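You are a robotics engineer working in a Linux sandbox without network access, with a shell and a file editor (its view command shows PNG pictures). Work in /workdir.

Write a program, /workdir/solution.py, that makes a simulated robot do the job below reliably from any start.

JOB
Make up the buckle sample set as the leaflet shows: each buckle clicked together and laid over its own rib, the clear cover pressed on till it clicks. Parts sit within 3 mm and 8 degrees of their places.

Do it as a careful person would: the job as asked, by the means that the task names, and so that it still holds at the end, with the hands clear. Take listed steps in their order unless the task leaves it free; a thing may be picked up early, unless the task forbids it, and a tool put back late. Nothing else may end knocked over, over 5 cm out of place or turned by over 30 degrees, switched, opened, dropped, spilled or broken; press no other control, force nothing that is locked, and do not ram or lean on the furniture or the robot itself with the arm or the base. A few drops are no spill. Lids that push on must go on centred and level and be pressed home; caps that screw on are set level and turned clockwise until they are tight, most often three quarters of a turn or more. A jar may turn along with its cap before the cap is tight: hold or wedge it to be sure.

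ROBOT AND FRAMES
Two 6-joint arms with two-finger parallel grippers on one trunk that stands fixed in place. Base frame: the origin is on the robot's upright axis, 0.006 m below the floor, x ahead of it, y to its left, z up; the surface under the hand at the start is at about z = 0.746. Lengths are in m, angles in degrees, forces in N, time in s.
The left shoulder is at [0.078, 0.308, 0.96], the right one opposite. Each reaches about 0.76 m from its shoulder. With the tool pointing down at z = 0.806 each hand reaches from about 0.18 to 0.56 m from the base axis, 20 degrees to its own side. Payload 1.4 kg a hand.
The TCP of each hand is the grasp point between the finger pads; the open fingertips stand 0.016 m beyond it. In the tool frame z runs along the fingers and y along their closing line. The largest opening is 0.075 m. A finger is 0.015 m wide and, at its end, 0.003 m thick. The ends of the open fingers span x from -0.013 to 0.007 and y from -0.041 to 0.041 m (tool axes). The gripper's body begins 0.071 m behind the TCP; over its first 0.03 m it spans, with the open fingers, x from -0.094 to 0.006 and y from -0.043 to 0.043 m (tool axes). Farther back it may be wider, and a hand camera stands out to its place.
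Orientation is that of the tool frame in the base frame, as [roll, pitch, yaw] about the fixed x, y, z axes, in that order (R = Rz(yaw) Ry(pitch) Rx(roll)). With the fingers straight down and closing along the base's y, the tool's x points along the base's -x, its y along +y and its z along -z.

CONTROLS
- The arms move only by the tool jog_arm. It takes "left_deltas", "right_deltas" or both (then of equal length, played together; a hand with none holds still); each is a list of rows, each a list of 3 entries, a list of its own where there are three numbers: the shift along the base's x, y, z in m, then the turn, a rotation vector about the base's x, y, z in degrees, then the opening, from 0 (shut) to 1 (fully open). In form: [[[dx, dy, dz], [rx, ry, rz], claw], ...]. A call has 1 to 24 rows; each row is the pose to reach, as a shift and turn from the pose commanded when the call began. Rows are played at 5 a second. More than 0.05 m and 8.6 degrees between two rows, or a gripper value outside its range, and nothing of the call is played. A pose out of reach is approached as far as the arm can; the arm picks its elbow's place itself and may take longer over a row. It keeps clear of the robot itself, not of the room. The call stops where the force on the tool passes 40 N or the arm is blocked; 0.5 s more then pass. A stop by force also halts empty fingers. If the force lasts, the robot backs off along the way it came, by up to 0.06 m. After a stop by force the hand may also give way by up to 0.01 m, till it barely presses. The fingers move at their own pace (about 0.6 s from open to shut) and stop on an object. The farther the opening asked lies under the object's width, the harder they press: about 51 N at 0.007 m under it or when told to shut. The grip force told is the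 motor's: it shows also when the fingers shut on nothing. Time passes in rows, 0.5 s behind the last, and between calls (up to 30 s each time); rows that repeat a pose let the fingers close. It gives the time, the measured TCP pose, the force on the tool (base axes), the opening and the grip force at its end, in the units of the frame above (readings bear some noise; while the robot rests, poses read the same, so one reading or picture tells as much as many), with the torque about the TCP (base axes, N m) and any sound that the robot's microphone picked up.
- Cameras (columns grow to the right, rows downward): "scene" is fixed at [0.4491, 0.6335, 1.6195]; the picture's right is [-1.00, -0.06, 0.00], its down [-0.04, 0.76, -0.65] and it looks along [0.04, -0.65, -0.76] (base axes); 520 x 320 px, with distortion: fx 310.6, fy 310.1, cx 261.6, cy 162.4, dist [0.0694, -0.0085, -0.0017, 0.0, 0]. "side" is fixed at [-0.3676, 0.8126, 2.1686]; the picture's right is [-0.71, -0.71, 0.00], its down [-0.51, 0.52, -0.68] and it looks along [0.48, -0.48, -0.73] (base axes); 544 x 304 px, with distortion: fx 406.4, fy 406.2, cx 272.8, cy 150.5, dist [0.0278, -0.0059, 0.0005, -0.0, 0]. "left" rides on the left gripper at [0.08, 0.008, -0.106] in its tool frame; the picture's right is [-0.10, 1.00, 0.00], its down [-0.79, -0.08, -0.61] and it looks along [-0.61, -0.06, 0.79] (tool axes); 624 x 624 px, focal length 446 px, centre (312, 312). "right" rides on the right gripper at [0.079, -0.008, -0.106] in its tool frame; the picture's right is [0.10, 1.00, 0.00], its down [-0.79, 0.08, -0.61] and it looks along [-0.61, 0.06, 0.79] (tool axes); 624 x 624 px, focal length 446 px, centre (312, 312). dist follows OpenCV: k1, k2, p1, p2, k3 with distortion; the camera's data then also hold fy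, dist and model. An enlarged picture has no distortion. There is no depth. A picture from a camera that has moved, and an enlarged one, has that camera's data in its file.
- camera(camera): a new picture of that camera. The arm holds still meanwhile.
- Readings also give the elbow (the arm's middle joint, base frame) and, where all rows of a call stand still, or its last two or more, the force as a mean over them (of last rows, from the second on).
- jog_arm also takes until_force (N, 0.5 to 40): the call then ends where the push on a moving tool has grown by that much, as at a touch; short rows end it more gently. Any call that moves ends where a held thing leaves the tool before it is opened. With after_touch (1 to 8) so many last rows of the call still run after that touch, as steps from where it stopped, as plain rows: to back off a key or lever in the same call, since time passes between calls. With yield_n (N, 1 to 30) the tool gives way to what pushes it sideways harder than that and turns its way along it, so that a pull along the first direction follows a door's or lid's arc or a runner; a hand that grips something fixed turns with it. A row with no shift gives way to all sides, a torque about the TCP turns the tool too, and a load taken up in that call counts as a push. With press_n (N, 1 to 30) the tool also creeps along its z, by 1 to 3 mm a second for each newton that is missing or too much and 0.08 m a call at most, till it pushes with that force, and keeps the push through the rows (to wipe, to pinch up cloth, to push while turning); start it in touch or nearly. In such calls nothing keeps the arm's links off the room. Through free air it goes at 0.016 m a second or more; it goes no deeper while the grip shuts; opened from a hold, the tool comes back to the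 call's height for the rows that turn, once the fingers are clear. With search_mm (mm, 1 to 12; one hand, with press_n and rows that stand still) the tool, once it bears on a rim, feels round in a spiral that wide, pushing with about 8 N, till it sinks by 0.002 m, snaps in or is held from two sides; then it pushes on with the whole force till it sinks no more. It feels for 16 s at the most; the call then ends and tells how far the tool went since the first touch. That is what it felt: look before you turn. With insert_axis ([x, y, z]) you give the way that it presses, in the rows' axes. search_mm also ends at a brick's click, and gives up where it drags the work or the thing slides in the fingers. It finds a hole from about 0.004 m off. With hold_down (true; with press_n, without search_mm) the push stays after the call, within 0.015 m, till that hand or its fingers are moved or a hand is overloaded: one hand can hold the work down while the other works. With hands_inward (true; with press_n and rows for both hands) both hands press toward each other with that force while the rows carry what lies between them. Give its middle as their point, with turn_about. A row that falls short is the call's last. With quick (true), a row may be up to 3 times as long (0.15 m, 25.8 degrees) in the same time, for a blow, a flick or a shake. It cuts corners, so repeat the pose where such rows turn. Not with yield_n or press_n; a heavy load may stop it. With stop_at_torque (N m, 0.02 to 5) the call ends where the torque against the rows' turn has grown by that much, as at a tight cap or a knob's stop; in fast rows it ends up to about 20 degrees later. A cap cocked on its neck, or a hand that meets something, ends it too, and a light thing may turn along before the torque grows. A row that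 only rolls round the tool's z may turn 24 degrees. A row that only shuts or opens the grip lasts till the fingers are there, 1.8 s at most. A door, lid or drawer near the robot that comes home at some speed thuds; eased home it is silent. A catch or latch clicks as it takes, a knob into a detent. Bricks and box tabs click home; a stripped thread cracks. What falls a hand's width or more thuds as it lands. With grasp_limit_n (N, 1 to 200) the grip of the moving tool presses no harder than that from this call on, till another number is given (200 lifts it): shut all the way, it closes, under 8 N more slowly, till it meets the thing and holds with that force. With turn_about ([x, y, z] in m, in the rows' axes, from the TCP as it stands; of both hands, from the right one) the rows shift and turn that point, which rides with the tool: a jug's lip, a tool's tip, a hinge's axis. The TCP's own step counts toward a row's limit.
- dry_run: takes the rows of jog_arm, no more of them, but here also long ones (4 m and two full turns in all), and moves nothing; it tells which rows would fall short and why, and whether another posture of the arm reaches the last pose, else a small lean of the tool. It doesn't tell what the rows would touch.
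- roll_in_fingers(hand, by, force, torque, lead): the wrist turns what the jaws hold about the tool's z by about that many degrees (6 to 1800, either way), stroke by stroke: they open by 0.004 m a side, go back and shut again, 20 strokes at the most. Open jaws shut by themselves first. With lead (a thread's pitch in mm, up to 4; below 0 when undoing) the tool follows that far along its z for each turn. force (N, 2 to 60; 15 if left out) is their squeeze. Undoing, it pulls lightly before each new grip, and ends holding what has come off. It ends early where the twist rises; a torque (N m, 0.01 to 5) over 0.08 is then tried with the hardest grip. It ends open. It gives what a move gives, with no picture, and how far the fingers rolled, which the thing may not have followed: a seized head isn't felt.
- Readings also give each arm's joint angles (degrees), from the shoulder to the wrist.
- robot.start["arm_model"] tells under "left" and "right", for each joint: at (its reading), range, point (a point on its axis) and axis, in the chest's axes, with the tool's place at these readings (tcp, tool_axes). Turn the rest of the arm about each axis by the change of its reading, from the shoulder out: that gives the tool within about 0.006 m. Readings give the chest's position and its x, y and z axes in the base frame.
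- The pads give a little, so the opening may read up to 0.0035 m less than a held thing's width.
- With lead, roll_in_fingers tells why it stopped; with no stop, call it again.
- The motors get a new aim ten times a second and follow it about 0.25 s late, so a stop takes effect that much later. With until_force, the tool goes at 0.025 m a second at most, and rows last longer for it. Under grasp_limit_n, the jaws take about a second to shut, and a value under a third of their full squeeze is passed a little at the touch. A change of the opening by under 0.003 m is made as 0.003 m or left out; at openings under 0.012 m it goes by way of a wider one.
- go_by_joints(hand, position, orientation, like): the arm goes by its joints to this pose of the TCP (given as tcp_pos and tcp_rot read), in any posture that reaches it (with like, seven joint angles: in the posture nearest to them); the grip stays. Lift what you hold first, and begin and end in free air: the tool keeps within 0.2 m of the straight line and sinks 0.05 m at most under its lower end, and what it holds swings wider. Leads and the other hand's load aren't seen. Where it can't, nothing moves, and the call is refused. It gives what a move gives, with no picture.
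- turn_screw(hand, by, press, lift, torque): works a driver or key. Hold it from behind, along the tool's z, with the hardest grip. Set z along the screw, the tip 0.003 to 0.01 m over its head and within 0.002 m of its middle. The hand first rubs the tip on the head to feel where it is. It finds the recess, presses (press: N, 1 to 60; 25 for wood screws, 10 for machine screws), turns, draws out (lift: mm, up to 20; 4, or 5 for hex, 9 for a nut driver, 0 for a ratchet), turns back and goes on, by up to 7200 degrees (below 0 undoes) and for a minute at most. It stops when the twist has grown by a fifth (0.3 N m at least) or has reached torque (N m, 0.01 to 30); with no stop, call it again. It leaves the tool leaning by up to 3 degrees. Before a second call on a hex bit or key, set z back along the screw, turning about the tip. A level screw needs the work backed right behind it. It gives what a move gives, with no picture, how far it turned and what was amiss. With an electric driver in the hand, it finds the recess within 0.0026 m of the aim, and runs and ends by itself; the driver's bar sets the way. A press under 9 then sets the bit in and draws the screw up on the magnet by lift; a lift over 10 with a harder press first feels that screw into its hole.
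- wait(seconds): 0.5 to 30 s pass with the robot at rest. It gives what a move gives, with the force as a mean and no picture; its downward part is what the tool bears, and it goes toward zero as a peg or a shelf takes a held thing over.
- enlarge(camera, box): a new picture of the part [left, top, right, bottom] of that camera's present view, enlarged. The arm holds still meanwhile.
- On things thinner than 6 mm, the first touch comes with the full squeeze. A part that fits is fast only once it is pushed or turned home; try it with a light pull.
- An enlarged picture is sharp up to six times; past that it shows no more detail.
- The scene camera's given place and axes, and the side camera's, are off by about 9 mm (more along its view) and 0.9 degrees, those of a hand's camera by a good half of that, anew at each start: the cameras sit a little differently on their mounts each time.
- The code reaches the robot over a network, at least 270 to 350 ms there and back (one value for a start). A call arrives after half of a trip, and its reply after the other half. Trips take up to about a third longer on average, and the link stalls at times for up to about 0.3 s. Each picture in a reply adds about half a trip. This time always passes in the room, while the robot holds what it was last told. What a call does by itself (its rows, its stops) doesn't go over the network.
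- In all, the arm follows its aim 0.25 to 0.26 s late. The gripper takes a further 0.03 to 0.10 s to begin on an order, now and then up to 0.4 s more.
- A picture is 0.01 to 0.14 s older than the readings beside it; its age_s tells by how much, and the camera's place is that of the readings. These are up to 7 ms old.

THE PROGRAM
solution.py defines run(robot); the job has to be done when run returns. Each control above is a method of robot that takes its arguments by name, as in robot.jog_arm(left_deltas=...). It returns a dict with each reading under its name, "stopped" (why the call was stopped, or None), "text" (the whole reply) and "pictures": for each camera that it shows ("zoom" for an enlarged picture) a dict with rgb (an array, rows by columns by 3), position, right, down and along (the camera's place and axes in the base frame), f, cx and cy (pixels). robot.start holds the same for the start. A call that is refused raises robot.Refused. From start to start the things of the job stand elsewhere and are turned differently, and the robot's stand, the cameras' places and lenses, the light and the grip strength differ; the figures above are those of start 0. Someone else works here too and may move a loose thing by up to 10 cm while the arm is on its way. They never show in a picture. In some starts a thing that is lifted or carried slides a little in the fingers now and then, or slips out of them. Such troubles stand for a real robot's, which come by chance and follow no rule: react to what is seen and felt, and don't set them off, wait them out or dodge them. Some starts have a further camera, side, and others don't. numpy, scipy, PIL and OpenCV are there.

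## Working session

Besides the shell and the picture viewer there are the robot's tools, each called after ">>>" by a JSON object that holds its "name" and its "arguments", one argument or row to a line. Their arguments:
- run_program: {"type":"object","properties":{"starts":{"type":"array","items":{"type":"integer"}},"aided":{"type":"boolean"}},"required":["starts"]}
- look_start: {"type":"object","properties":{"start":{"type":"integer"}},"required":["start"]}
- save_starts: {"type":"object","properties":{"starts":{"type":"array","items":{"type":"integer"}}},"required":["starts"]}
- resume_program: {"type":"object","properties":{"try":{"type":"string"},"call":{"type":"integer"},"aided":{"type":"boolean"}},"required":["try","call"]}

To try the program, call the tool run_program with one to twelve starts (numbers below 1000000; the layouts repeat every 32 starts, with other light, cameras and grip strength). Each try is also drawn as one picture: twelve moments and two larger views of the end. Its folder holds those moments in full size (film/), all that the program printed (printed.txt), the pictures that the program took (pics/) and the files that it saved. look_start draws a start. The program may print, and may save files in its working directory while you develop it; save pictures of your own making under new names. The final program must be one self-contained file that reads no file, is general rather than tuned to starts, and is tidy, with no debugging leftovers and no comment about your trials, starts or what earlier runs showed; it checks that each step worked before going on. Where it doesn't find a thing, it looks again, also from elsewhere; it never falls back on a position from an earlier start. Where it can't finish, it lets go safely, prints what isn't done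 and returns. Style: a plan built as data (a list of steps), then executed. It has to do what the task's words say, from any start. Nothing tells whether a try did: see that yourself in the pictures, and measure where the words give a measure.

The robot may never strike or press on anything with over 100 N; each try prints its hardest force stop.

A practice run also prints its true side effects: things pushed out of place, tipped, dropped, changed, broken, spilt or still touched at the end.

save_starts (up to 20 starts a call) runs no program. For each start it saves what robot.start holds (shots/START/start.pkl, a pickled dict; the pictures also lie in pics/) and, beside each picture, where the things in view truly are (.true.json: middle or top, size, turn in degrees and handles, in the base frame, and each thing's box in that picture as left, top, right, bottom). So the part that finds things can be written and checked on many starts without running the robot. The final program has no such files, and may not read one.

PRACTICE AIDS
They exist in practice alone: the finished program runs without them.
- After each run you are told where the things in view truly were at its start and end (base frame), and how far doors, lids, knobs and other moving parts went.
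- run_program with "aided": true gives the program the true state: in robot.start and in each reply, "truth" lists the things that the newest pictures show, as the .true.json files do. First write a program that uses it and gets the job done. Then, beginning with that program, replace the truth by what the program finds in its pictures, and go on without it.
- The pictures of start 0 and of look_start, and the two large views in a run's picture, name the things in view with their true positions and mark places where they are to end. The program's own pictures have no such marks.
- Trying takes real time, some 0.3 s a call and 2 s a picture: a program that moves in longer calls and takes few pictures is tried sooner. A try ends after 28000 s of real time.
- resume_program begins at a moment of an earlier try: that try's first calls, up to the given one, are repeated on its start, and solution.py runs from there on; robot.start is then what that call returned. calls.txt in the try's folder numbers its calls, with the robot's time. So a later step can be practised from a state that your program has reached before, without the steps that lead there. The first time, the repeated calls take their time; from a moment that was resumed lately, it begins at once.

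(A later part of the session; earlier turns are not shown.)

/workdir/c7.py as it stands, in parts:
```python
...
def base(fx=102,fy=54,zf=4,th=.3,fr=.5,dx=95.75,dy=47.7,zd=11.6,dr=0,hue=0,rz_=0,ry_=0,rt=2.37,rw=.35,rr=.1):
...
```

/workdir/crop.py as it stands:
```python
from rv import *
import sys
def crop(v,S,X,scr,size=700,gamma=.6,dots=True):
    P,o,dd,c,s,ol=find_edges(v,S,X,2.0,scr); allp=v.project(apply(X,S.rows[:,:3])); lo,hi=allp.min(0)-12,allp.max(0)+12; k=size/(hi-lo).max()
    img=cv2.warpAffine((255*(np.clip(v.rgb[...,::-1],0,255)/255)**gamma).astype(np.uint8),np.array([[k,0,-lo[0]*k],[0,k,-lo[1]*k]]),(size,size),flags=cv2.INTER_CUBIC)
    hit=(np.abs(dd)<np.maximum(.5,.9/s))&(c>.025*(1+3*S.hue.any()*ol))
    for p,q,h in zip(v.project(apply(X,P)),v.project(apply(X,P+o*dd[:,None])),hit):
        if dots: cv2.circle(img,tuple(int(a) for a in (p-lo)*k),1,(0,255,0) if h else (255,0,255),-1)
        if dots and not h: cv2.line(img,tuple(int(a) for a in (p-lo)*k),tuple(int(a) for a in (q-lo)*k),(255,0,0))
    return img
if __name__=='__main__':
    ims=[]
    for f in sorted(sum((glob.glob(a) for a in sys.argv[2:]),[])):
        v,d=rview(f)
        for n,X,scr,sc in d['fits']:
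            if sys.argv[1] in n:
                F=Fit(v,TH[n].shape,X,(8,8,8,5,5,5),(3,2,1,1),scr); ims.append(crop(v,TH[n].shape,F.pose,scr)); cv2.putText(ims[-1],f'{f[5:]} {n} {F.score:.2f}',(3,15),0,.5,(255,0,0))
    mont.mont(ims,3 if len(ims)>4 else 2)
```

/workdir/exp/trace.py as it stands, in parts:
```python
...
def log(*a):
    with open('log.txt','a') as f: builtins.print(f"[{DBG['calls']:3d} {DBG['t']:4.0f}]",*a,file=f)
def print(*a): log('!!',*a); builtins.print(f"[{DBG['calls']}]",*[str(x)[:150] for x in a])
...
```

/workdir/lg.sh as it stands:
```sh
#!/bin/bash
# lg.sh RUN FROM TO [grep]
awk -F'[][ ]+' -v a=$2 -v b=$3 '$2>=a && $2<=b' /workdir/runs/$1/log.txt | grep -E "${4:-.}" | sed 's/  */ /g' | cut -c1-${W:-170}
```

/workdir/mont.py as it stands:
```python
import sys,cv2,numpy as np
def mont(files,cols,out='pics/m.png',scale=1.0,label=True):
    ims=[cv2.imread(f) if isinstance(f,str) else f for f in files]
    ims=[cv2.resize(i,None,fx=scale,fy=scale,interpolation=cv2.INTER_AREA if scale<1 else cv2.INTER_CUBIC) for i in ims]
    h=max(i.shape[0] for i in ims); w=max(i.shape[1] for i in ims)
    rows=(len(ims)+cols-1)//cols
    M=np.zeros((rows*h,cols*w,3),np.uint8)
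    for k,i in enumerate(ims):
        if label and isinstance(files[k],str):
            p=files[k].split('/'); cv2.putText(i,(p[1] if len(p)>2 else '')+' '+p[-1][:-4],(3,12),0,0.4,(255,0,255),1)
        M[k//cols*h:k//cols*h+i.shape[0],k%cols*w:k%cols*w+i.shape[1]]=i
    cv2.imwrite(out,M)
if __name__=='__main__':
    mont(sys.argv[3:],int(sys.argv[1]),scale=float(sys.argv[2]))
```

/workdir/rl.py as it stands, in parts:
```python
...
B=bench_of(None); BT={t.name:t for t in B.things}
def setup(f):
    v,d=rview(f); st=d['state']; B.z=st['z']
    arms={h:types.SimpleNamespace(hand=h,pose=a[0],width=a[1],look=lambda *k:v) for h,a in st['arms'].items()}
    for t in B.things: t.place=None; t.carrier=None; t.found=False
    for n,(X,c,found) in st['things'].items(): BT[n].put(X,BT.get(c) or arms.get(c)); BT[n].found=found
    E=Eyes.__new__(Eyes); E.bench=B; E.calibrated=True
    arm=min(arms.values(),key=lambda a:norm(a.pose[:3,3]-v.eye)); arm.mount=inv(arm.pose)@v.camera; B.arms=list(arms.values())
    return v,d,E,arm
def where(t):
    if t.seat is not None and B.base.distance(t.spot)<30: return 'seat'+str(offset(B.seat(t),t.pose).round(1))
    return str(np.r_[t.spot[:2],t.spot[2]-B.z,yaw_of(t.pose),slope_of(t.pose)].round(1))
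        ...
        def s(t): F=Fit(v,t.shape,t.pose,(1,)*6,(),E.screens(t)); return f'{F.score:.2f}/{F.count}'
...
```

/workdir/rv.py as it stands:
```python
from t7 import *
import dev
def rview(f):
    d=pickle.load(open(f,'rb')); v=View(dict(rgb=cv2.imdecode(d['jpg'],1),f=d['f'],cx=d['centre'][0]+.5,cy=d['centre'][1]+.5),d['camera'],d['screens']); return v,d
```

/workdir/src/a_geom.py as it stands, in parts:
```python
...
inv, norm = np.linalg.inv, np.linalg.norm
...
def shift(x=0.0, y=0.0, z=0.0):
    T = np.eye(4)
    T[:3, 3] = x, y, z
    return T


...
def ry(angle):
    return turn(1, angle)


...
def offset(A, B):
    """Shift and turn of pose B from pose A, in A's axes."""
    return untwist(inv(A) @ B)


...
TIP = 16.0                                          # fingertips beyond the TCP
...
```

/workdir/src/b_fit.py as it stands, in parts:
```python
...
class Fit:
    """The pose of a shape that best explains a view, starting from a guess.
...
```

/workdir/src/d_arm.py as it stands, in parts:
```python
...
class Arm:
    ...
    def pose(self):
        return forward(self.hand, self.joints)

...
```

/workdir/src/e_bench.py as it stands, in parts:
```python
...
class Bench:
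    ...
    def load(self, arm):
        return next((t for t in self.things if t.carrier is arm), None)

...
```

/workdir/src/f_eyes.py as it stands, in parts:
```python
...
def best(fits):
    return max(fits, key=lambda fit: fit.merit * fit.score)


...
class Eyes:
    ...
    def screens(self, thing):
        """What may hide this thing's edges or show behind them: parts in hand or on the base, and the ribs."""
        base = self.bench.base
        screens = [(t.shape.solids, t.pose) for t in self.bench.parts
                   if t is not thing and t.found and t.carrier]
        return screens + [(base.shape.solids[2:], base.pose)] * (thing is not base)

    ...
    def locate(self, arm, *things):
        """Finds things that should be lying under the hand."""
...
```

```bash
cd /workdir && W=150 ./lg.sh 044_start58 258 480 "STEP|!!|black housing|drag|choose|<|watch.*black" | grep -v "search" | head -70
```

```text
[258 597] STEP line up the green tongue cpu 62
[258 597] choose green tongue None
[273 647] drag True [632.5 75.7 0.9 -24.5 0.5]
[273 647] choose green tongue ('right', 'yaw', 90, 'x', 0, 'tilt', 50, 71.0, array([349., 119., -55.]))
[287 691] choose green tongue ('right', 'yaw', 90, 'x', 0, 'tilt', 8, 65.0, None)
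[316 756] STEP push the green tongue in cpu 78
[327 786] STEP click the green buckle shut cpu 80
[332 798] < jog_arm ['heard: snap']
[334 803] STEP line up the black tongue cpu 81
[334 803] choose black tongue None
[345 834] drag True [ 676.8 -148.3 -3.8 -36.1 0.8]
[345 834] choose black tongue ('right', 'yaw', 90, 'x', 0, 'tilt', 46, 73.0, array([ 406., -148., -114.]))
[365 886] choose black tongue ('right', 'yaw', 90, 'x', 0, 'tilt', 0, 73.0, None)
[373 906] watch v123 base:0.84/179 black tongue:1.00/148 seat[-10.65 -2. 17.02 -1.14 2.83 -0.1 ] B [ 376.1 -11.1 0.4 -144.4 0.3]
[378 918] watch v124 base:0.85/170 black tongue:1.00/149 seat[-9.02 -3.96 16.81 -0.91 2.78 0.88] B [ 377.1 -12.9 0. -144.6 0.4]
[385 934] watch v125 base:0.86/178 black tongue:0.99/147 seat[-8.91 -0.32 16.75 -0.82 2.59 0.42] B [ 376.8 -12.2 0. -144.6 0.3]
[387 938] watch v126 base:0.95/96 black tongue:0.67/154 seat[ 0.73 1.72 -0.07 -0.4 -0.31 0.88] B [ 376. -12.6 -0.4 -144.9 0.2]
[389 943] watch v127 base:0.93/193 black tongue:0.92/79 seat[-3.23 23.07 2.29 2.53 -0.45 -1.98] B [ 376.2 -12.1 0.3 -144.3 0.1]
[393 952] STEP line up the black tongue cpu 96
[393 952] choose black tongue ('right', 'yaw', 90, 'x', 0, 'tilt', 0, 73.0, None)
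[396 963] locate r v130 black housing:0.55/213 black tongue:0.79/193 red housing:0.30/62 green housing:0.59/131 red tongue:0.37/182 green tongue:0.54/
[402 993] watch v132 base:0.89/119 black tongue:0.64/139 seat[-13.11 -0.78 18.19 -0.6 2.37 1.04] B [ 372.1 -15.7 -0.3 -144.9 0.1]
[404 997] watch v133 base:0.82/120 black tongue:0.66/137 seat[-11.12 -0.79 18.56 -0.67 3.2 0.38] B [ 372. -15.7 -0.6 -144.8 0.1]
[406 1002] watch v134 base:0.90/101 black tongue:0.65/142 seat[-11.63 10.6 4.02 -3.61 2.59 0.66] B [ 371.8 -16.9 -2.6 -144.9 0.1]
[408 1008] watch v135 base:0.73/161 black tongue:0.73/98 seat[-16.23 10.57 11.36 -3.74 4.12 1.37] B [ 373. -16.9 -0.2 -145.1 0.1]
[421 1038] watch v136 base:0.92/112 black tongue:0.80/145 seat[ -7.47 -10.79 19.58 -1.81 2.85 1.14] B [ 372.6 -16.3 -0.2 -145.5 0.1]
[434 1068] watch v137 base:0.80/173 black tongue:0.75/123 seat[-12.6 -3.27 19.07 -1.36 3.81 0.39] B [ 372.7 -16.2 -0.1 -144.9 0.2]
[441 1086] watch v138 base:0.87/165 black tongue:0.77/128 seat[-9.06 -2.66 18.78 -1.19 3.22 0.98] B [ 372.7 -16. -0.1 -145. 0.3]
[443 1091] watch v139 base:0.88/112 black tongue:0.71/139 seat[-5.68 -1.19 12.31 -0.85 1.22 1.51] B [ 371.5 -16. -0.7 -145.3 0.1]
[445 1096] watch v140 base:0.88/162 black tongue:0.79/126 seat[-8.61 -2.55 17.8 -0.96 2.52 1.28] B [ 372.3 -15.1 0.1 -144.9 0.2]
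[451 1109] watch v141 base:0.86/166 black tongue:0.82/136 seat[-10.01 -3.09 18.59 -1.13 2.7 0.11] B [ 372.4 -15.6 -0.3 -144.7 0.3]
[453 1114] watch v142 base:0.83/165 black tongue:0.81/135 seat[-9.79 -3.15 18.61 -1.15 2.72 0.64] B [ 373.1 -16.5 -0.4 -145. 0.3]
[455 1117] watch v143 base:0.87/165 black tongue:0.82/135 seat[-9.76 -2.99 18.55 -1.13 2.76 0.75] B [ 373.1 -16.7 -0.4 -145.1 0.3]
[458 1124] watch v144 base:0.88/165 black tongue:0.82/136 seat[-9.94 -2.71 18.47 -1.01 2.8 0.49] B [ 373. -16.5 -0.4 -145. 0.3]
[460 1129] watch v145 base:0.80/113 black tongue:0.71/139 seat[-6.85 -1.33 12.33 -0.51 0.96 1.04] B [ 372.1 -16.3 -0.4 -145.3 0. ]
[462 1133] watch v146 base:0.81/156 black tongue:0.75/122 seat[-8.29 -2.5 15.35 -0.54 1.59 0.63] B [ 372.4 -15.4 0.2 -144.8 0.1]
[464 1138] watch v147 base:0.86/112 black tongue:0.73/139 seat[-7.66 -3.05 14.33 -0.53 1.62 0.77] B [ 372.6 -16.8 -0.9 -144.9 0. ]
[475 1162] watch v148 base:0.80/163 black tongue:0.78/127 seat[-10.06 -1.48 16.62 -0.69 3.23 0.7 ] B [ 373.2 -16.6 0.2 -145.1 0.3]
[477 1167] watch v149 base:0.91/117 black tongue:0.71/139 seat[-8.42 -1.49 13.62 -0.42 2. 0.64] B [ 372.2 -16.6 -1.5 -144.9 0. ]
[478 1172] !! line up the black tongue: the black tongue does not go into its seat
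[478 1172] STEP let go safely cpu 137
```

```bash
cd /workdir && cat > t32.py <<'E'
from rl import *
v,d,E,arm=setup('runs/044_start70/v091.pkl')
h,t=BT['black housing'],BT['black tongue']
print(where(h),where(t))
_i=Fit.__init__
def fi(s,view,shape,*a,**k):
    _i(s,view,shape,*a,**k)
    for x in (h,t):
        if shape is x.shape: print(x.name,round(s.score,2),s.count,round(s.merit,2),offset(B.base.pose@h.seat,s.pose))
Fit.__init__=fi
E.locate(arm,h,t)
E
python3 t32.py
```

```text
seat[ 1.   0.4  0.  -0.   0.   0.6] seat[ 0.2 35.1  0.3  0.5  0.  -1.9]
black housing 0.62 123 0.29 [ 0.74  1.93  0.04 -0.1  -0.1   0.17]
black housing 0.6 124 0.29 [ 0.68  1.94  0.03 -0.47  0.11  0.31]
black housing 0.6 124 0.29 [ 0.68  1.93  0.03 -0.53  0.15  0.34]
black housing 0.6 124 0.29 [ 0.68  1.93  0.03 -0.43  0.07  0.28]
black housing 0.6 124 0.29 [ 0.67  1.94  0.03 -0.58  0.19  0.37]
black housing 0.61 124 0.29 [ 0.67  1.93  0.04 -0.63  0.22  0.4 ]
black housing 0.0 0 0.0 [ 190.58 -257.3  -764.61    0.1    -0.33  136.44]
black housing 0.71 116 0.33 [ 3.01  0.82  3.37  1.71 -3.89 -0.79]
black housing 0.71 116 0.33 [ 2.93  0.85  3.26  1.62 -3.69 -0.72]
black housing 0.71 116 0.33 [ 3.07  0.79  3.45  1.8  -4.07 -0.86]
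black housing 0.74 115 0.33 [ 2.81  0.89  3.1   1.36 -3.45 -0.59]
black housing 0.64 107 0.3 [ 4.92 -0.7   6.24 -0.04 -6.44  0.18]
black housing 0.0 0 0.0 [ 190.58 -257.3  -764.61    0.1    -0.33  136.44]
black housing 0.48 118 0.25 [  2.71   1.05   6.96 -14.12   6.04   5.5 ]
black housing 0.48 125 0.25 [  3.13   1.08   7.99 -15.46   6.38   5.94]
black housing 0.58 109 0.26 [  2.25  -0.2   15.62 -17.77   0.02   0.23]
black housing 0.48 125 0.24 [  3.15   1.12   8.   -15.62   6.34   6.03]
black housing 0.52 108 0.25 [  2.12  -0.32  16.24 -18.    -0.79  -0.22]
black housing 0.0 0 0.0 [ 190.58 -257.3  -764.61    0.1    -0.33  136.44]
black housing 0.07 44 0.03 [  1.9  -22.58  -1.84  21.77  -0.33  -1.4 ]
black housing 0.06 54 0.04 [ -2.76 -24.19  -2.81  20.69  -1.9    3.11]
black housing 0.13 77 0.09 [15.43  3.08  2.07 22.48  3.34  0.44]
black housing 0.43 43 0.2 [ -1.15   2.47  -7.93  21.18  -7.38 -11.05]
black housing 0.04 47 0.04 [ -1.56 -21.4   -1.95  27.14  -0.52  -0.67]
black housing 0.0 0 0.0 [ 190.58 -257.3  -764.61    0.1    -0.33  136.44]
black housing 0.73 109 0.32 [  6.72  -1.2    9.72   2.73 -12.19  -3.33]
black housing 0.73 109 0.32 [  6.6   -1.13   9.47   2.66 -11.88  -3.2 ]
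black housing 0.77 105 0.33 [  8.29  -0.98   9.46   5.81 -13.74  -3.34]
black housing 0.76 105 0.32 [  8.34  -1.     9.52   5.86 -13.84  -3.37]
black housing 0.75 105 0.32 [  8.05  -0.9    9.16   5.66 -13.39  -3.23]
black housing 0.0 0 0.0 [ 190.58 -257.3  -764.61    0.1    -0.33  136.44]
black housing 0.48 100 0.25 [11.66 -0.24  6.77  1.07 20.68  6.68]
black housing 0.79 76 0.3 [  4.34   1.85   4.15 -11.    15.33   6.79]
black housing 0.72 83 0.28 [  4.81   1.96   4.81 -12.53  16.49   7.59]
black housing 0.49 98 0.25 [11.53 -0.1   6.36  2.31 19.77  6.11]
black housing 0.69 87 0.28 [  5.61   2.14   5.9  -14.72  17.96   8.71]
black housing 0.0 0 0.0 [ 190.58 -257.3  -764.61    0.1    -0.33  136.44]
black housing 0.6 124 0.29 [ 0.68  1.94  0.03 -0.47  0.11  0.31]
black housing 0.6 124 0.29 [ 0.67  1.94  0.03 -0.57  0.19  0.37]
black housing 0.5 134 0.25 [   0.55   50.85   -0.16   -0.05   -0.83 -179.69]
black housing 0.5 135 0.25 [   0.61   50.84   -0.07    0.08   -0.7  -179.74]
black housing 0.48 109 0.21 [25.11 26.49 -0.09 -0.54  0.6  90.33]
black housing 0.0 0 0.0 [ 190.58 -257.3  -764.61    0.1    -0.33  136.44]
black housing 0.71 116 0.33 [ 3.    0.82  3.36  1.71 -3.89 -0.79]
black housing 0.52 129 0.26 [  3.77  49.78   5.23  -6.17  -3.27 178.96]
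black housing 0.71 116 0.33 [ 2.89  0.86  3.22  1.56 -3.58 -0.67]
black housing 0.52 129 0.26 [  3.72  49.79   5.12  -6.03  -3.13 178.99]
black housing 0.74 115 0.33 [ 3.49  0.6   4.04  2.04 -4.85 -1.07]
black housing 0.0 0 0.0 [ 190.58 -257.3  -764.61    0.1    -0.33  136.44]
black housing 0.49 121 0.25 [  2.75   1.08   7.05 -14.31   6.05   5.57]
black housing 0.48 124 0.25 [  2.98   1.06   7.47 -14.81   5.92   5.79]
black housing 0.53 89 0.22 [ 32.7   20.81  18.84  -8.81 -13.5   85.63]
black housing 0.52 108 0.25 [  2.11  -0.32  16.23 -17.98  -0.81  -0.23]
black housing 0.39 57 0.15 [ 14.53  42.47  16.62  -5.03 -26.64 160.36]
black housing 0.0 0 0.0 [ 190.58 -257.3  -764.61    0.1    -0.33  136.44]
black housing 0.57 116 0.26 [  -1.58   51.31   -3.34   -5.17   -4.29 -178.45]
black housing 0.52 91 0.21 [-19.67  25.62  -0.49  18.61 -14.14 -92.96]
black housing 0.43 125 0.21 [  2.    47.07   0.66  -1.5   23.45 178.07]
black housing 0.07 47 0.04 [  1.24 -24.42  -1.44  19.86   3.02   1.18]
black housing 0.44 85 0.18 [-14.21  20.43   1.47  21.72 -11.29 -84.41]
black housing 0.0 0 0.0 [ 190.58 -257.3  -764.61    0.1    -0.33  136.44]
black housing 0.61 84 0.24 [   6.05   46.97    5.74  -20.24  -13.15 -172.82]
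black housing 0.73 109 0.32 [  6.64  -1.16   9.56   2.68 -11.99  -3.25]
black housing 0.77 105 0.33 [  8.28  -0.98   9.46   5.81 -13.74  -3.34]
black housing 0.49 107 0.23 [   0.62   47.74    6.77  -33.52   -5.83 -168.25]
black housing 0.21 108 0.12 [ 35.38  29.5    5.03  15.55 -14.36  92.31]
black housing 0.0 0 0.0 [ 190.58 -257.3  -764.61    0.1    -0.33  136.44]
black housing 0.79 76 0.3 [  4.33   1.84   4.13 -10.96  15.3    6.77]
black housing 0.57 125 0.26 [  7.24  48.51   9.39 -16.29  -3.56 176.3 ]
black housing 0.49 98 0.25 [11.53 -0.09  6.35  2.35 19.74  6.09]
black housing 0.69 87 0.28 [  5.59   2.14   5.87 -14.67  17.93   8.69]
black housing 0.61 104 0.26 [ 10.77  47.16  10.94 -26.28   1.63 172.42]
black housing 0.0 0 0.0 [ 190.58 -257.3  -764.61    0.1    -0.33  136.44]
black tongue 0.92 146 0.5 [ 0.3  -1.39 -0.68  0.32  0.14 -0.19]
black tongue 0.93 147 0.49 [ 0.73 -1.26 -0.01  0.   -0.   -0.17]
```

```bash
cd /workdir && cat crop.py; cat miss.py | head -30; python3 mont.py 3 0.8 runs/044_start58/v12[3-9].jpg runs/044_start58/v13[02].jpg
```

```text
from rv import *
import sys
def crop(v,S,X,scr,size=700,gamma=.6,dots=True):
    P,o,dd,c,s,ol=find_edges(v,S,X,2.0,scr); allp=v.project(apply(X,S.rows[:,:3])); lo,hi=allp.min(0)-12,allp.max(0)+12; k=size/(hi-lo).max()
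    img=cv2.warpAffine((255*(np.clip(v.rgb[...,::-1],0,255)/255)**gamma).astype(np.uint8),np.array([[k,0,-lo[0]*k],[0,k,-lo[1]*k]]),(size,size),flags=cv2.INTER_CUBIC)
    hit=(np.abs(dd)<np.maximum(.5,.9/s))&(c>.025*(1+3*S.hue.any()*ol))
    for p,q,h in zip(v.project(apply(X,P)),v.project(apply(X,P+o*dd[:,None])),hit):
        if dots: cv2.circle(img,tuple(int(a) for a in (p-lo)*k),1,(0,255,0) if h else (255,0,255),-1)
        if dots and not h: cv2.line(img,tuple(int(a) for a in (p-lo)*k),tuple(int(a) for a in (q-lo)*k),(255,0,0))
    return img
if __name__=='__main__':
    ims=[]
    for f in sorted(sum((glob.glob(a) for a in sys.argv[2:]),[])):
        v,d=rview(f)
        for n,X,scr,sc in d['fits']:
            if sys.argv[1] in n:
                F=Fit(v,TH[n].shape,X,(8,8,8,5,5,5),(3,2,1,1),scr); ims.append(crop(v,TH[n].shape,F.pose,scr)); cv2.putText(ims[-1],f'{f[5:]} {n} {F.score:.2f}',(3,15),0,.5,(255,0,0))
    mont.mont(ims,3 if len(ims)>4 else 2)
from rv import *
import sys
ims=[]; k=float(sys.argv[1])
for f in sys.argv[2:]:
    v,d=rview(f); img=cv2.resize((255*(v.rgb[...,::-1]/255)**.8).astype(np.uint8),None,fx=k,fy=k,interpolation=cv2.INTER_CUBIC)
    for n,X,scr,sc in d['fits']:
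        if sc<.35 or n=='?': continue
        S=TH[n].shape; X=Fit(v,S,X,(8,8,3,.7,.7,4) if n=='base' else (8,8,8,5,5,5),(3,2,1,1),scr).pose; P,o,dd,c,s,ol=find_edges(v,S,X,2.0,scr)
        hit=(np.abs(dd)<np.maximum(.5,.9/s))&(c>.025*(1+3*S.hue.any()*ol)); print(f,n,hit.mean().round(2),hit[ol].mean().round(2),np.percentile(c[ol],[10,50,90]))
        for p,q,h in zip(v.project(apply(X,P)),v.project(apply(X,P+o*dd[:,None])),hit):
            cv2.circle(img,tuple(int(a) for a in (p+.5)*k),1,(0,255,0) if h else (255,0,255),-1)
            if not h: cv2.line(img,tuple(int(a) for a in (p+.5)*k),tuple(int(a) for a in (q+.5)*k),(255,0,0))
    ims.append(img[:int(img.shape[0]*.8)])
mont.mont(ims,2 if k>1 else 3)
```

View /workdir/pics/m.png

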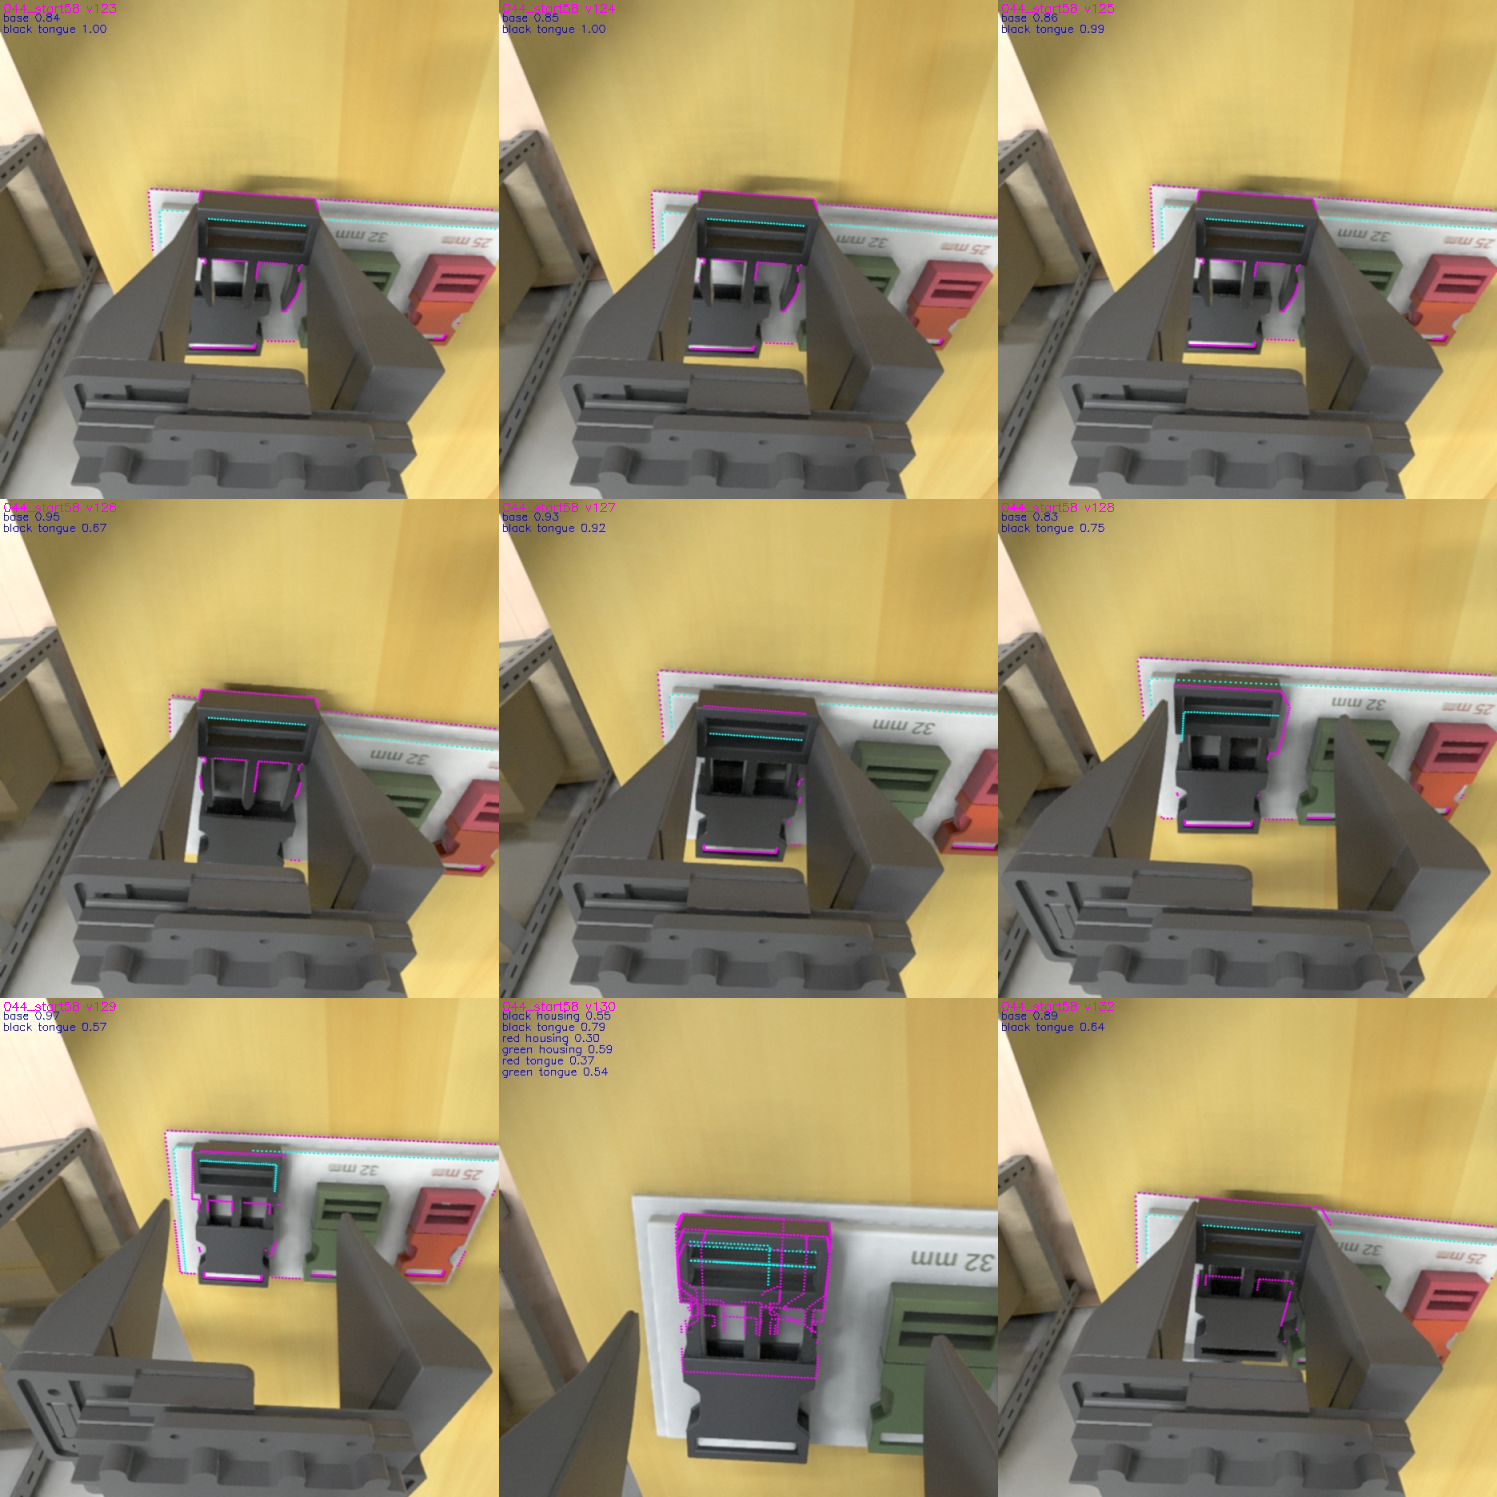

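```bash
cd /workdir && cat t29.py; ls runs | awk -F_ '{print $1}' | uniq -c | tail -22 | tr '\n' ' '; nproc; cat > t33.py <<'E'
# check_load: expected fit against the slid alternative
from rl import *
from multiprocessing import Pool
def ev(f): return f.merit*(f.count+60)
def one(a):
    run_,n=a
    try: v,d,E,arm=setup(f'runs/{run_}/v{n}.pkl')
    except Exception as e: return None
    thing=B.load(arm)
    if thing is None: return None
    fit_from = partial(Fit, v, thing.shape, screens=E.screens(thing))
    fit = fit_from(thing.pose, (2, 2, 2, 1, 1, 1), (1.5, 1, 1))
    if fit.score>=0.9: return None
    pads = inv(thing.place) @ shift(z=TIP - 5)
    slid = [thing.pose @ pads @ shift(x, 0, z) @ ry(pitch) @ inv(pads) for x, z, pitch in itertools.product((-4, 0, 4), (-2, 3), (-12, 0, 12))]
    other = best(fit_from(X, (6, 8, 8, 8, 8, 4), (3, 2, 1, 1)) for X in slid)
    if other.score>fit.score+0.1:
        return f'{run_} {n} {thing.name:14s} {fit.score:.2f}/{fit.count} -> {other.score:.2f}/{other.count} ev {ev(other)/max(ev(fit),1):.2f} hits {other.score*other.count/max(fit.score*fit.count,1):.2f} {offset(fit.pose@pads,other.pose@pads).round(1)}'
if __name__=='__main__':
    jobs=[]
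    for pat in sys.argv[1:]:
        for r in sorted(glob.glob('runs/'+pat)):
            if not os.path.exists(r+'/log.txt'): continue
            for f in sorted(glob.glob(r+'/v*.pkl')): jobs.append((r[5:],f[-7:-4]))
    with Pool(os.cpu_count()) as p:
        for r in p.imap(one,jobs,8):
            if r: print(r,flush=True)
E
sed -i 's/^from rl import \*/from rl import *\nimport os/' t33.py; time OMP_NUM_THREADS=1 python3 t33.py '044*' '042*' > /tmp/t33.txt; wc -l /tmp/t33.txt; cat /tmp/t33.txt | head -90
```

```text
# replay watch views of one thing: t29.py GLOB name
from rl import *
for run_ in sorted(glob.glob(sys.argv[1])):
    place=None
    for l in open(f'{run_}/log.txt'):
        m=re.search(r'watch v(\d+) \S+:([\d.]+)/\d+ '+sys.argv[2]+r':([\d.]+).*seat(\[.*?\]) B \[(.*)\]',l)
        if not m: continue
        v,d,E,arm=setup(f'{run_}/v{m[1]}.pkl'); t=BT[sys.argv[2]]
        if place is not None: t.place=place
        sc={}; _i=Fit.__init__
        def fi(s,view,shape,*a,**k): _i(s,view,shape,*a,**k); sc[id(s.pose)]=s; sc[shape]=max(sc.get(shape,0),s.score)
        Fit.__init__=fi; t0=time.time()
        try: E.check_base(v); f=sc[id(B.base.place)]; E.check_load(v,arm); place=t.place
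        except Trouble as e: print(e); continue
        finally: Fit.__init__=_i
        print(run_[-2:],m[1],m[2],m[3],np.array(m[4][1:-1].split(),float).round(1),m[5].split()[2],'->',f'{f.score:.2f}/{f.count} {sc[t.shape]:.2f}',where(t)[4:],f'{B.base.pose[2,3]-B.z:.1f} {time.time()-t0:.1f}s')
      2 023       1 024       2 025       1 026       1 027       1 028       1 029       1 030       1 031       1 032       1 033       6 034       1 035       1 036      10 037      12 038       8 039       8 040       1 041      10 042       1 043      10 044 2
43 /tmp/t33.txt
044_start58 104 green tongue   0.23/37 -> 0.63/118 ev 4.82 hits 8.75 [ -3.3   0.6  -0.6  -0.2 -13.1   0. ]
044_start58 120 black tongue   0.67/47 -> 0.98/81 ev 1.76 hits 2.50 [-1.4 -0.4  5.7 -0.  12.6  0.1]
044_start58 127 black tongue   0.70/130 -> 0.96/76 ev 0.76 hits 0.80 [-9.8  0.1  2.9 -0.1 -0.1  0. ]
044_start58 131 black tongue   0.55/128 -> 0.75/111 ev 1.67 hits 1.17 [-0.1 -0.2 -7.2  1.1 -6.   1. ]
044_start58 134 black tongue   0.53/146 -> 0.65/142 ev 1.18 hits 1.19 [-12.5   2.9   8.3  -1.2   2.9  -0.3]
044_start58 136 black tongue   0.56/142 -> 0.80/147 ev 1.68 hits 1.46 [ 8.  -1.6 -0.1  0.   0.5 -0.1]
044_start58 152 black tongue   0.68/142 -> 0.79/126 ev 0.96 hits 1.03 [-8.8  0.1  1.9  0.8  0.5  0.6]
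044_start58 153 black tongue   0.60/134 -> 0.83/152 ev 1.77 hits 1.57 [ 8.9  0.5 -1.6 -0.6 -1.4 -0.6]
044_start58 171 black tongue   0.66/140 -> 0.82/115 ev 0.82 hits 1.02 [-10.7  -0.2   3.    0.1  -1.    0.4]
044_start58 172 black tongue   0.54/134 -> 0.81/147 ev 1.92 hits 1.63 [ 9.2  0.4 -1.9  0.1 -0.2 -0.3]
044_start58 174 black tongue   0.67/142 -> 0.77/123 ev 0.88 hits 1.00 [ -2.3  -0.9  -7.9  -2.3 -15.1  -0.7]
044_start58 175 black tongue   0.65/139 -> 0.79/106 ev 0.74 hits 0.92 [ -7.9  -0.4  -0.1   0.7 -12.7   0.4]
044_start58 176 black tongue   0.39/158 -> 0.71/163 ev 1.94 hits 1.85 [ 7.7  0.7 -2.8  1.1 11.6 -0.1]
044_start58 178 black tongue   0.48/141 -> 0.78/128 ev 1.01 hits 1.49 [-9.5 -0.1  1.1  1.   0.5  1.2]
044_start58 179 black tongue   0.57/136 -> 0.84/147 ev 1.90 hits 1.60 [ 8.8  0.8 -1.3 -0.4  0.1 -0.6]
044_start69 027 red housing    0.26/107 -> 1.00/111 ev 3.08 hits 3.96 [ 0.7  0.5  3.6 -1.   0.7 -0.7]
044_start71 027 red housing    0.31/100 -> 0.98/102 ev 2.68 hits 3.23 [ 1.   0.4  1.2 -1.  -0.2 -0.8]
044_start71 042 black housing  0.22/145 -> 1.00/145 ev 3.20 hits 4.53 [ 2.6  0.2  0.4 -0.7  0.3 -0.4]
044_start72 047 black housing  0.39/27 -> 0.54/46 ev 1.59 hits 2.40 [ 1.4 -0.   1.  -0.1 11.1  0.2]
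044_start74 082 cover          0.81/195 -> 0.98/82 ev 0.48 hits 0.51 [ 1.6 -0.2 -2.9 -0.3 10.6 -0.1]
044_start74 084 cover          0.85/143 -> 0.97/151 ev 1.10 hits 1.21 [-0.2 -0.5  0.2 -0.6  0.6 -0.3]
044_start75 056 green tongue   0.59/64 -> 0.94/71 ev 1.19 hits 1.79 [ 2.  -0.9 -3.7 -0.  -0.4 -0.1]
044_start75 059 green tongue   0.17/125 -> 1.00/131 ev 4.26 hits 6.24 [0.1 0.  4.4 0.1 3.2 0. ]
044_start75 085 cover          0.00/72 -> 0.95/84 ev 13.20 hits 80.00 [ 0.9 -0.   4.8 -0.7 -0.6  0.1]
044_start76 046 green housing  0.88/101 -> 1.00/101 ev 1.05 hits 1.13 [ 0.2 -0.1  0.   0.4 -2.6  0.2]
044_start76 057 red tongue     0.15/84 -> 1.00/103 ev 5.98 hits 7.92 [ 0.3 -0.   3.8  0.5 -0.1  0.3]
042_start59 096 black housing  0.65/95 -> 0.77/84 ev 1.07 hits 1.05 [ 0.7  0.9 -1.8  0.3 12.   0.2]
042_start59 103 cover          0.87/149 -> 0.97/149 ev 1.02 hits 1.12 [ 0.2  0.3 -0.3 -0.1 -0.2 -0. ]
042_start60 029 base           0.52/369 -> 0.66/348 ev 0.85 hits 1.20 [ 2.8 -1.9 -3.3 -2.4 -7.2 -0.8]
042_start60 088 cover          0.15/140 -> 0.97/149 ev 5.98 hits 6.90 [ 3.2 -0.2 -0.1 -0.1  0.4  0.1]
042_start62 080 black tongue   0.13/142 -> 0.99/165 ev 5.36 hits 9.11 [ 0.3 -0.   4.8 -0.6  3.9 -0.6]
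042_start62 098 cover          0.86/147 -> 0.97/146 ev 1.04 hits 1.13 [ 0.1 -0.1 -0.2 -0.5 -0.1 -0.3]
042_start63 026 base           0.55/397 -> 0.67/402 ev 1.03 hits 1.23 [-1.  -1.   2.1  0.2 -0.9  0.1]
042_start63 032 red housing    0.29/20 -> 0.81/78 ev 2.77 hits 11.03 [  0.2   0.1  -0.9   1.9 -11.   -1.6]
042_start63 076 black tongue   0.85/103 -> 0.98/93 ev 1.13 hits 1.03 [  1.3  -0.   -0.4  -0.2 -16.6  -0.2]
042_start64 074 red tongue     0.41/79 -> 1.00/88 ev 3.61 hits 2.75 [ 1.2 -0.   5.   0.1 -0.5  0.1]
042_start65 112 black tongue   0.03/125 -> 0.66/191 ev 13.82 hits 31.75 [ 6.5  1.   3.   1.5 21.8  0.9]
042_start65 113 black tongue   0.76/110 -> 1.00/117 ev 1.40 hits 1.39 [ -5.9  -1.3  10.9  -1.  -14.4  -0.8]
042_start65 124 cover          0.74/199 -> 0.92/198 ev 1.13 hits 1.24 [ 0.   0.1 -0.3 -0.2  1.8 -0. ]
042_start65 132 cover          0.69/148 -> 0.89/157 ev 1.15 hits 1.36 [-0.5 -0.6  0.5 -0.1  2.8 -0. ]
042_start65 136 cover          0.00/114 -> 0.97/129 ev 12.04 hits 125.00 [ 0.3  0.1  4.7 -0.  -1.   0. ]
042_start67 071 black tongue   0.13/140 -> 1.00/151 ev 5.95 hits 8.39 [ 0.1  0.   3.1  0.1  1.4 -0. ]
042_start67 088 cover          0.89/87 -> 1.00/88 ev 1.04 hits 1.14 [ 0.2 -0.  -0.4 -1.1 -0.8 -0.4]
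real	0m55.054s
user	1m44.784s
sys	0m1.062s
```

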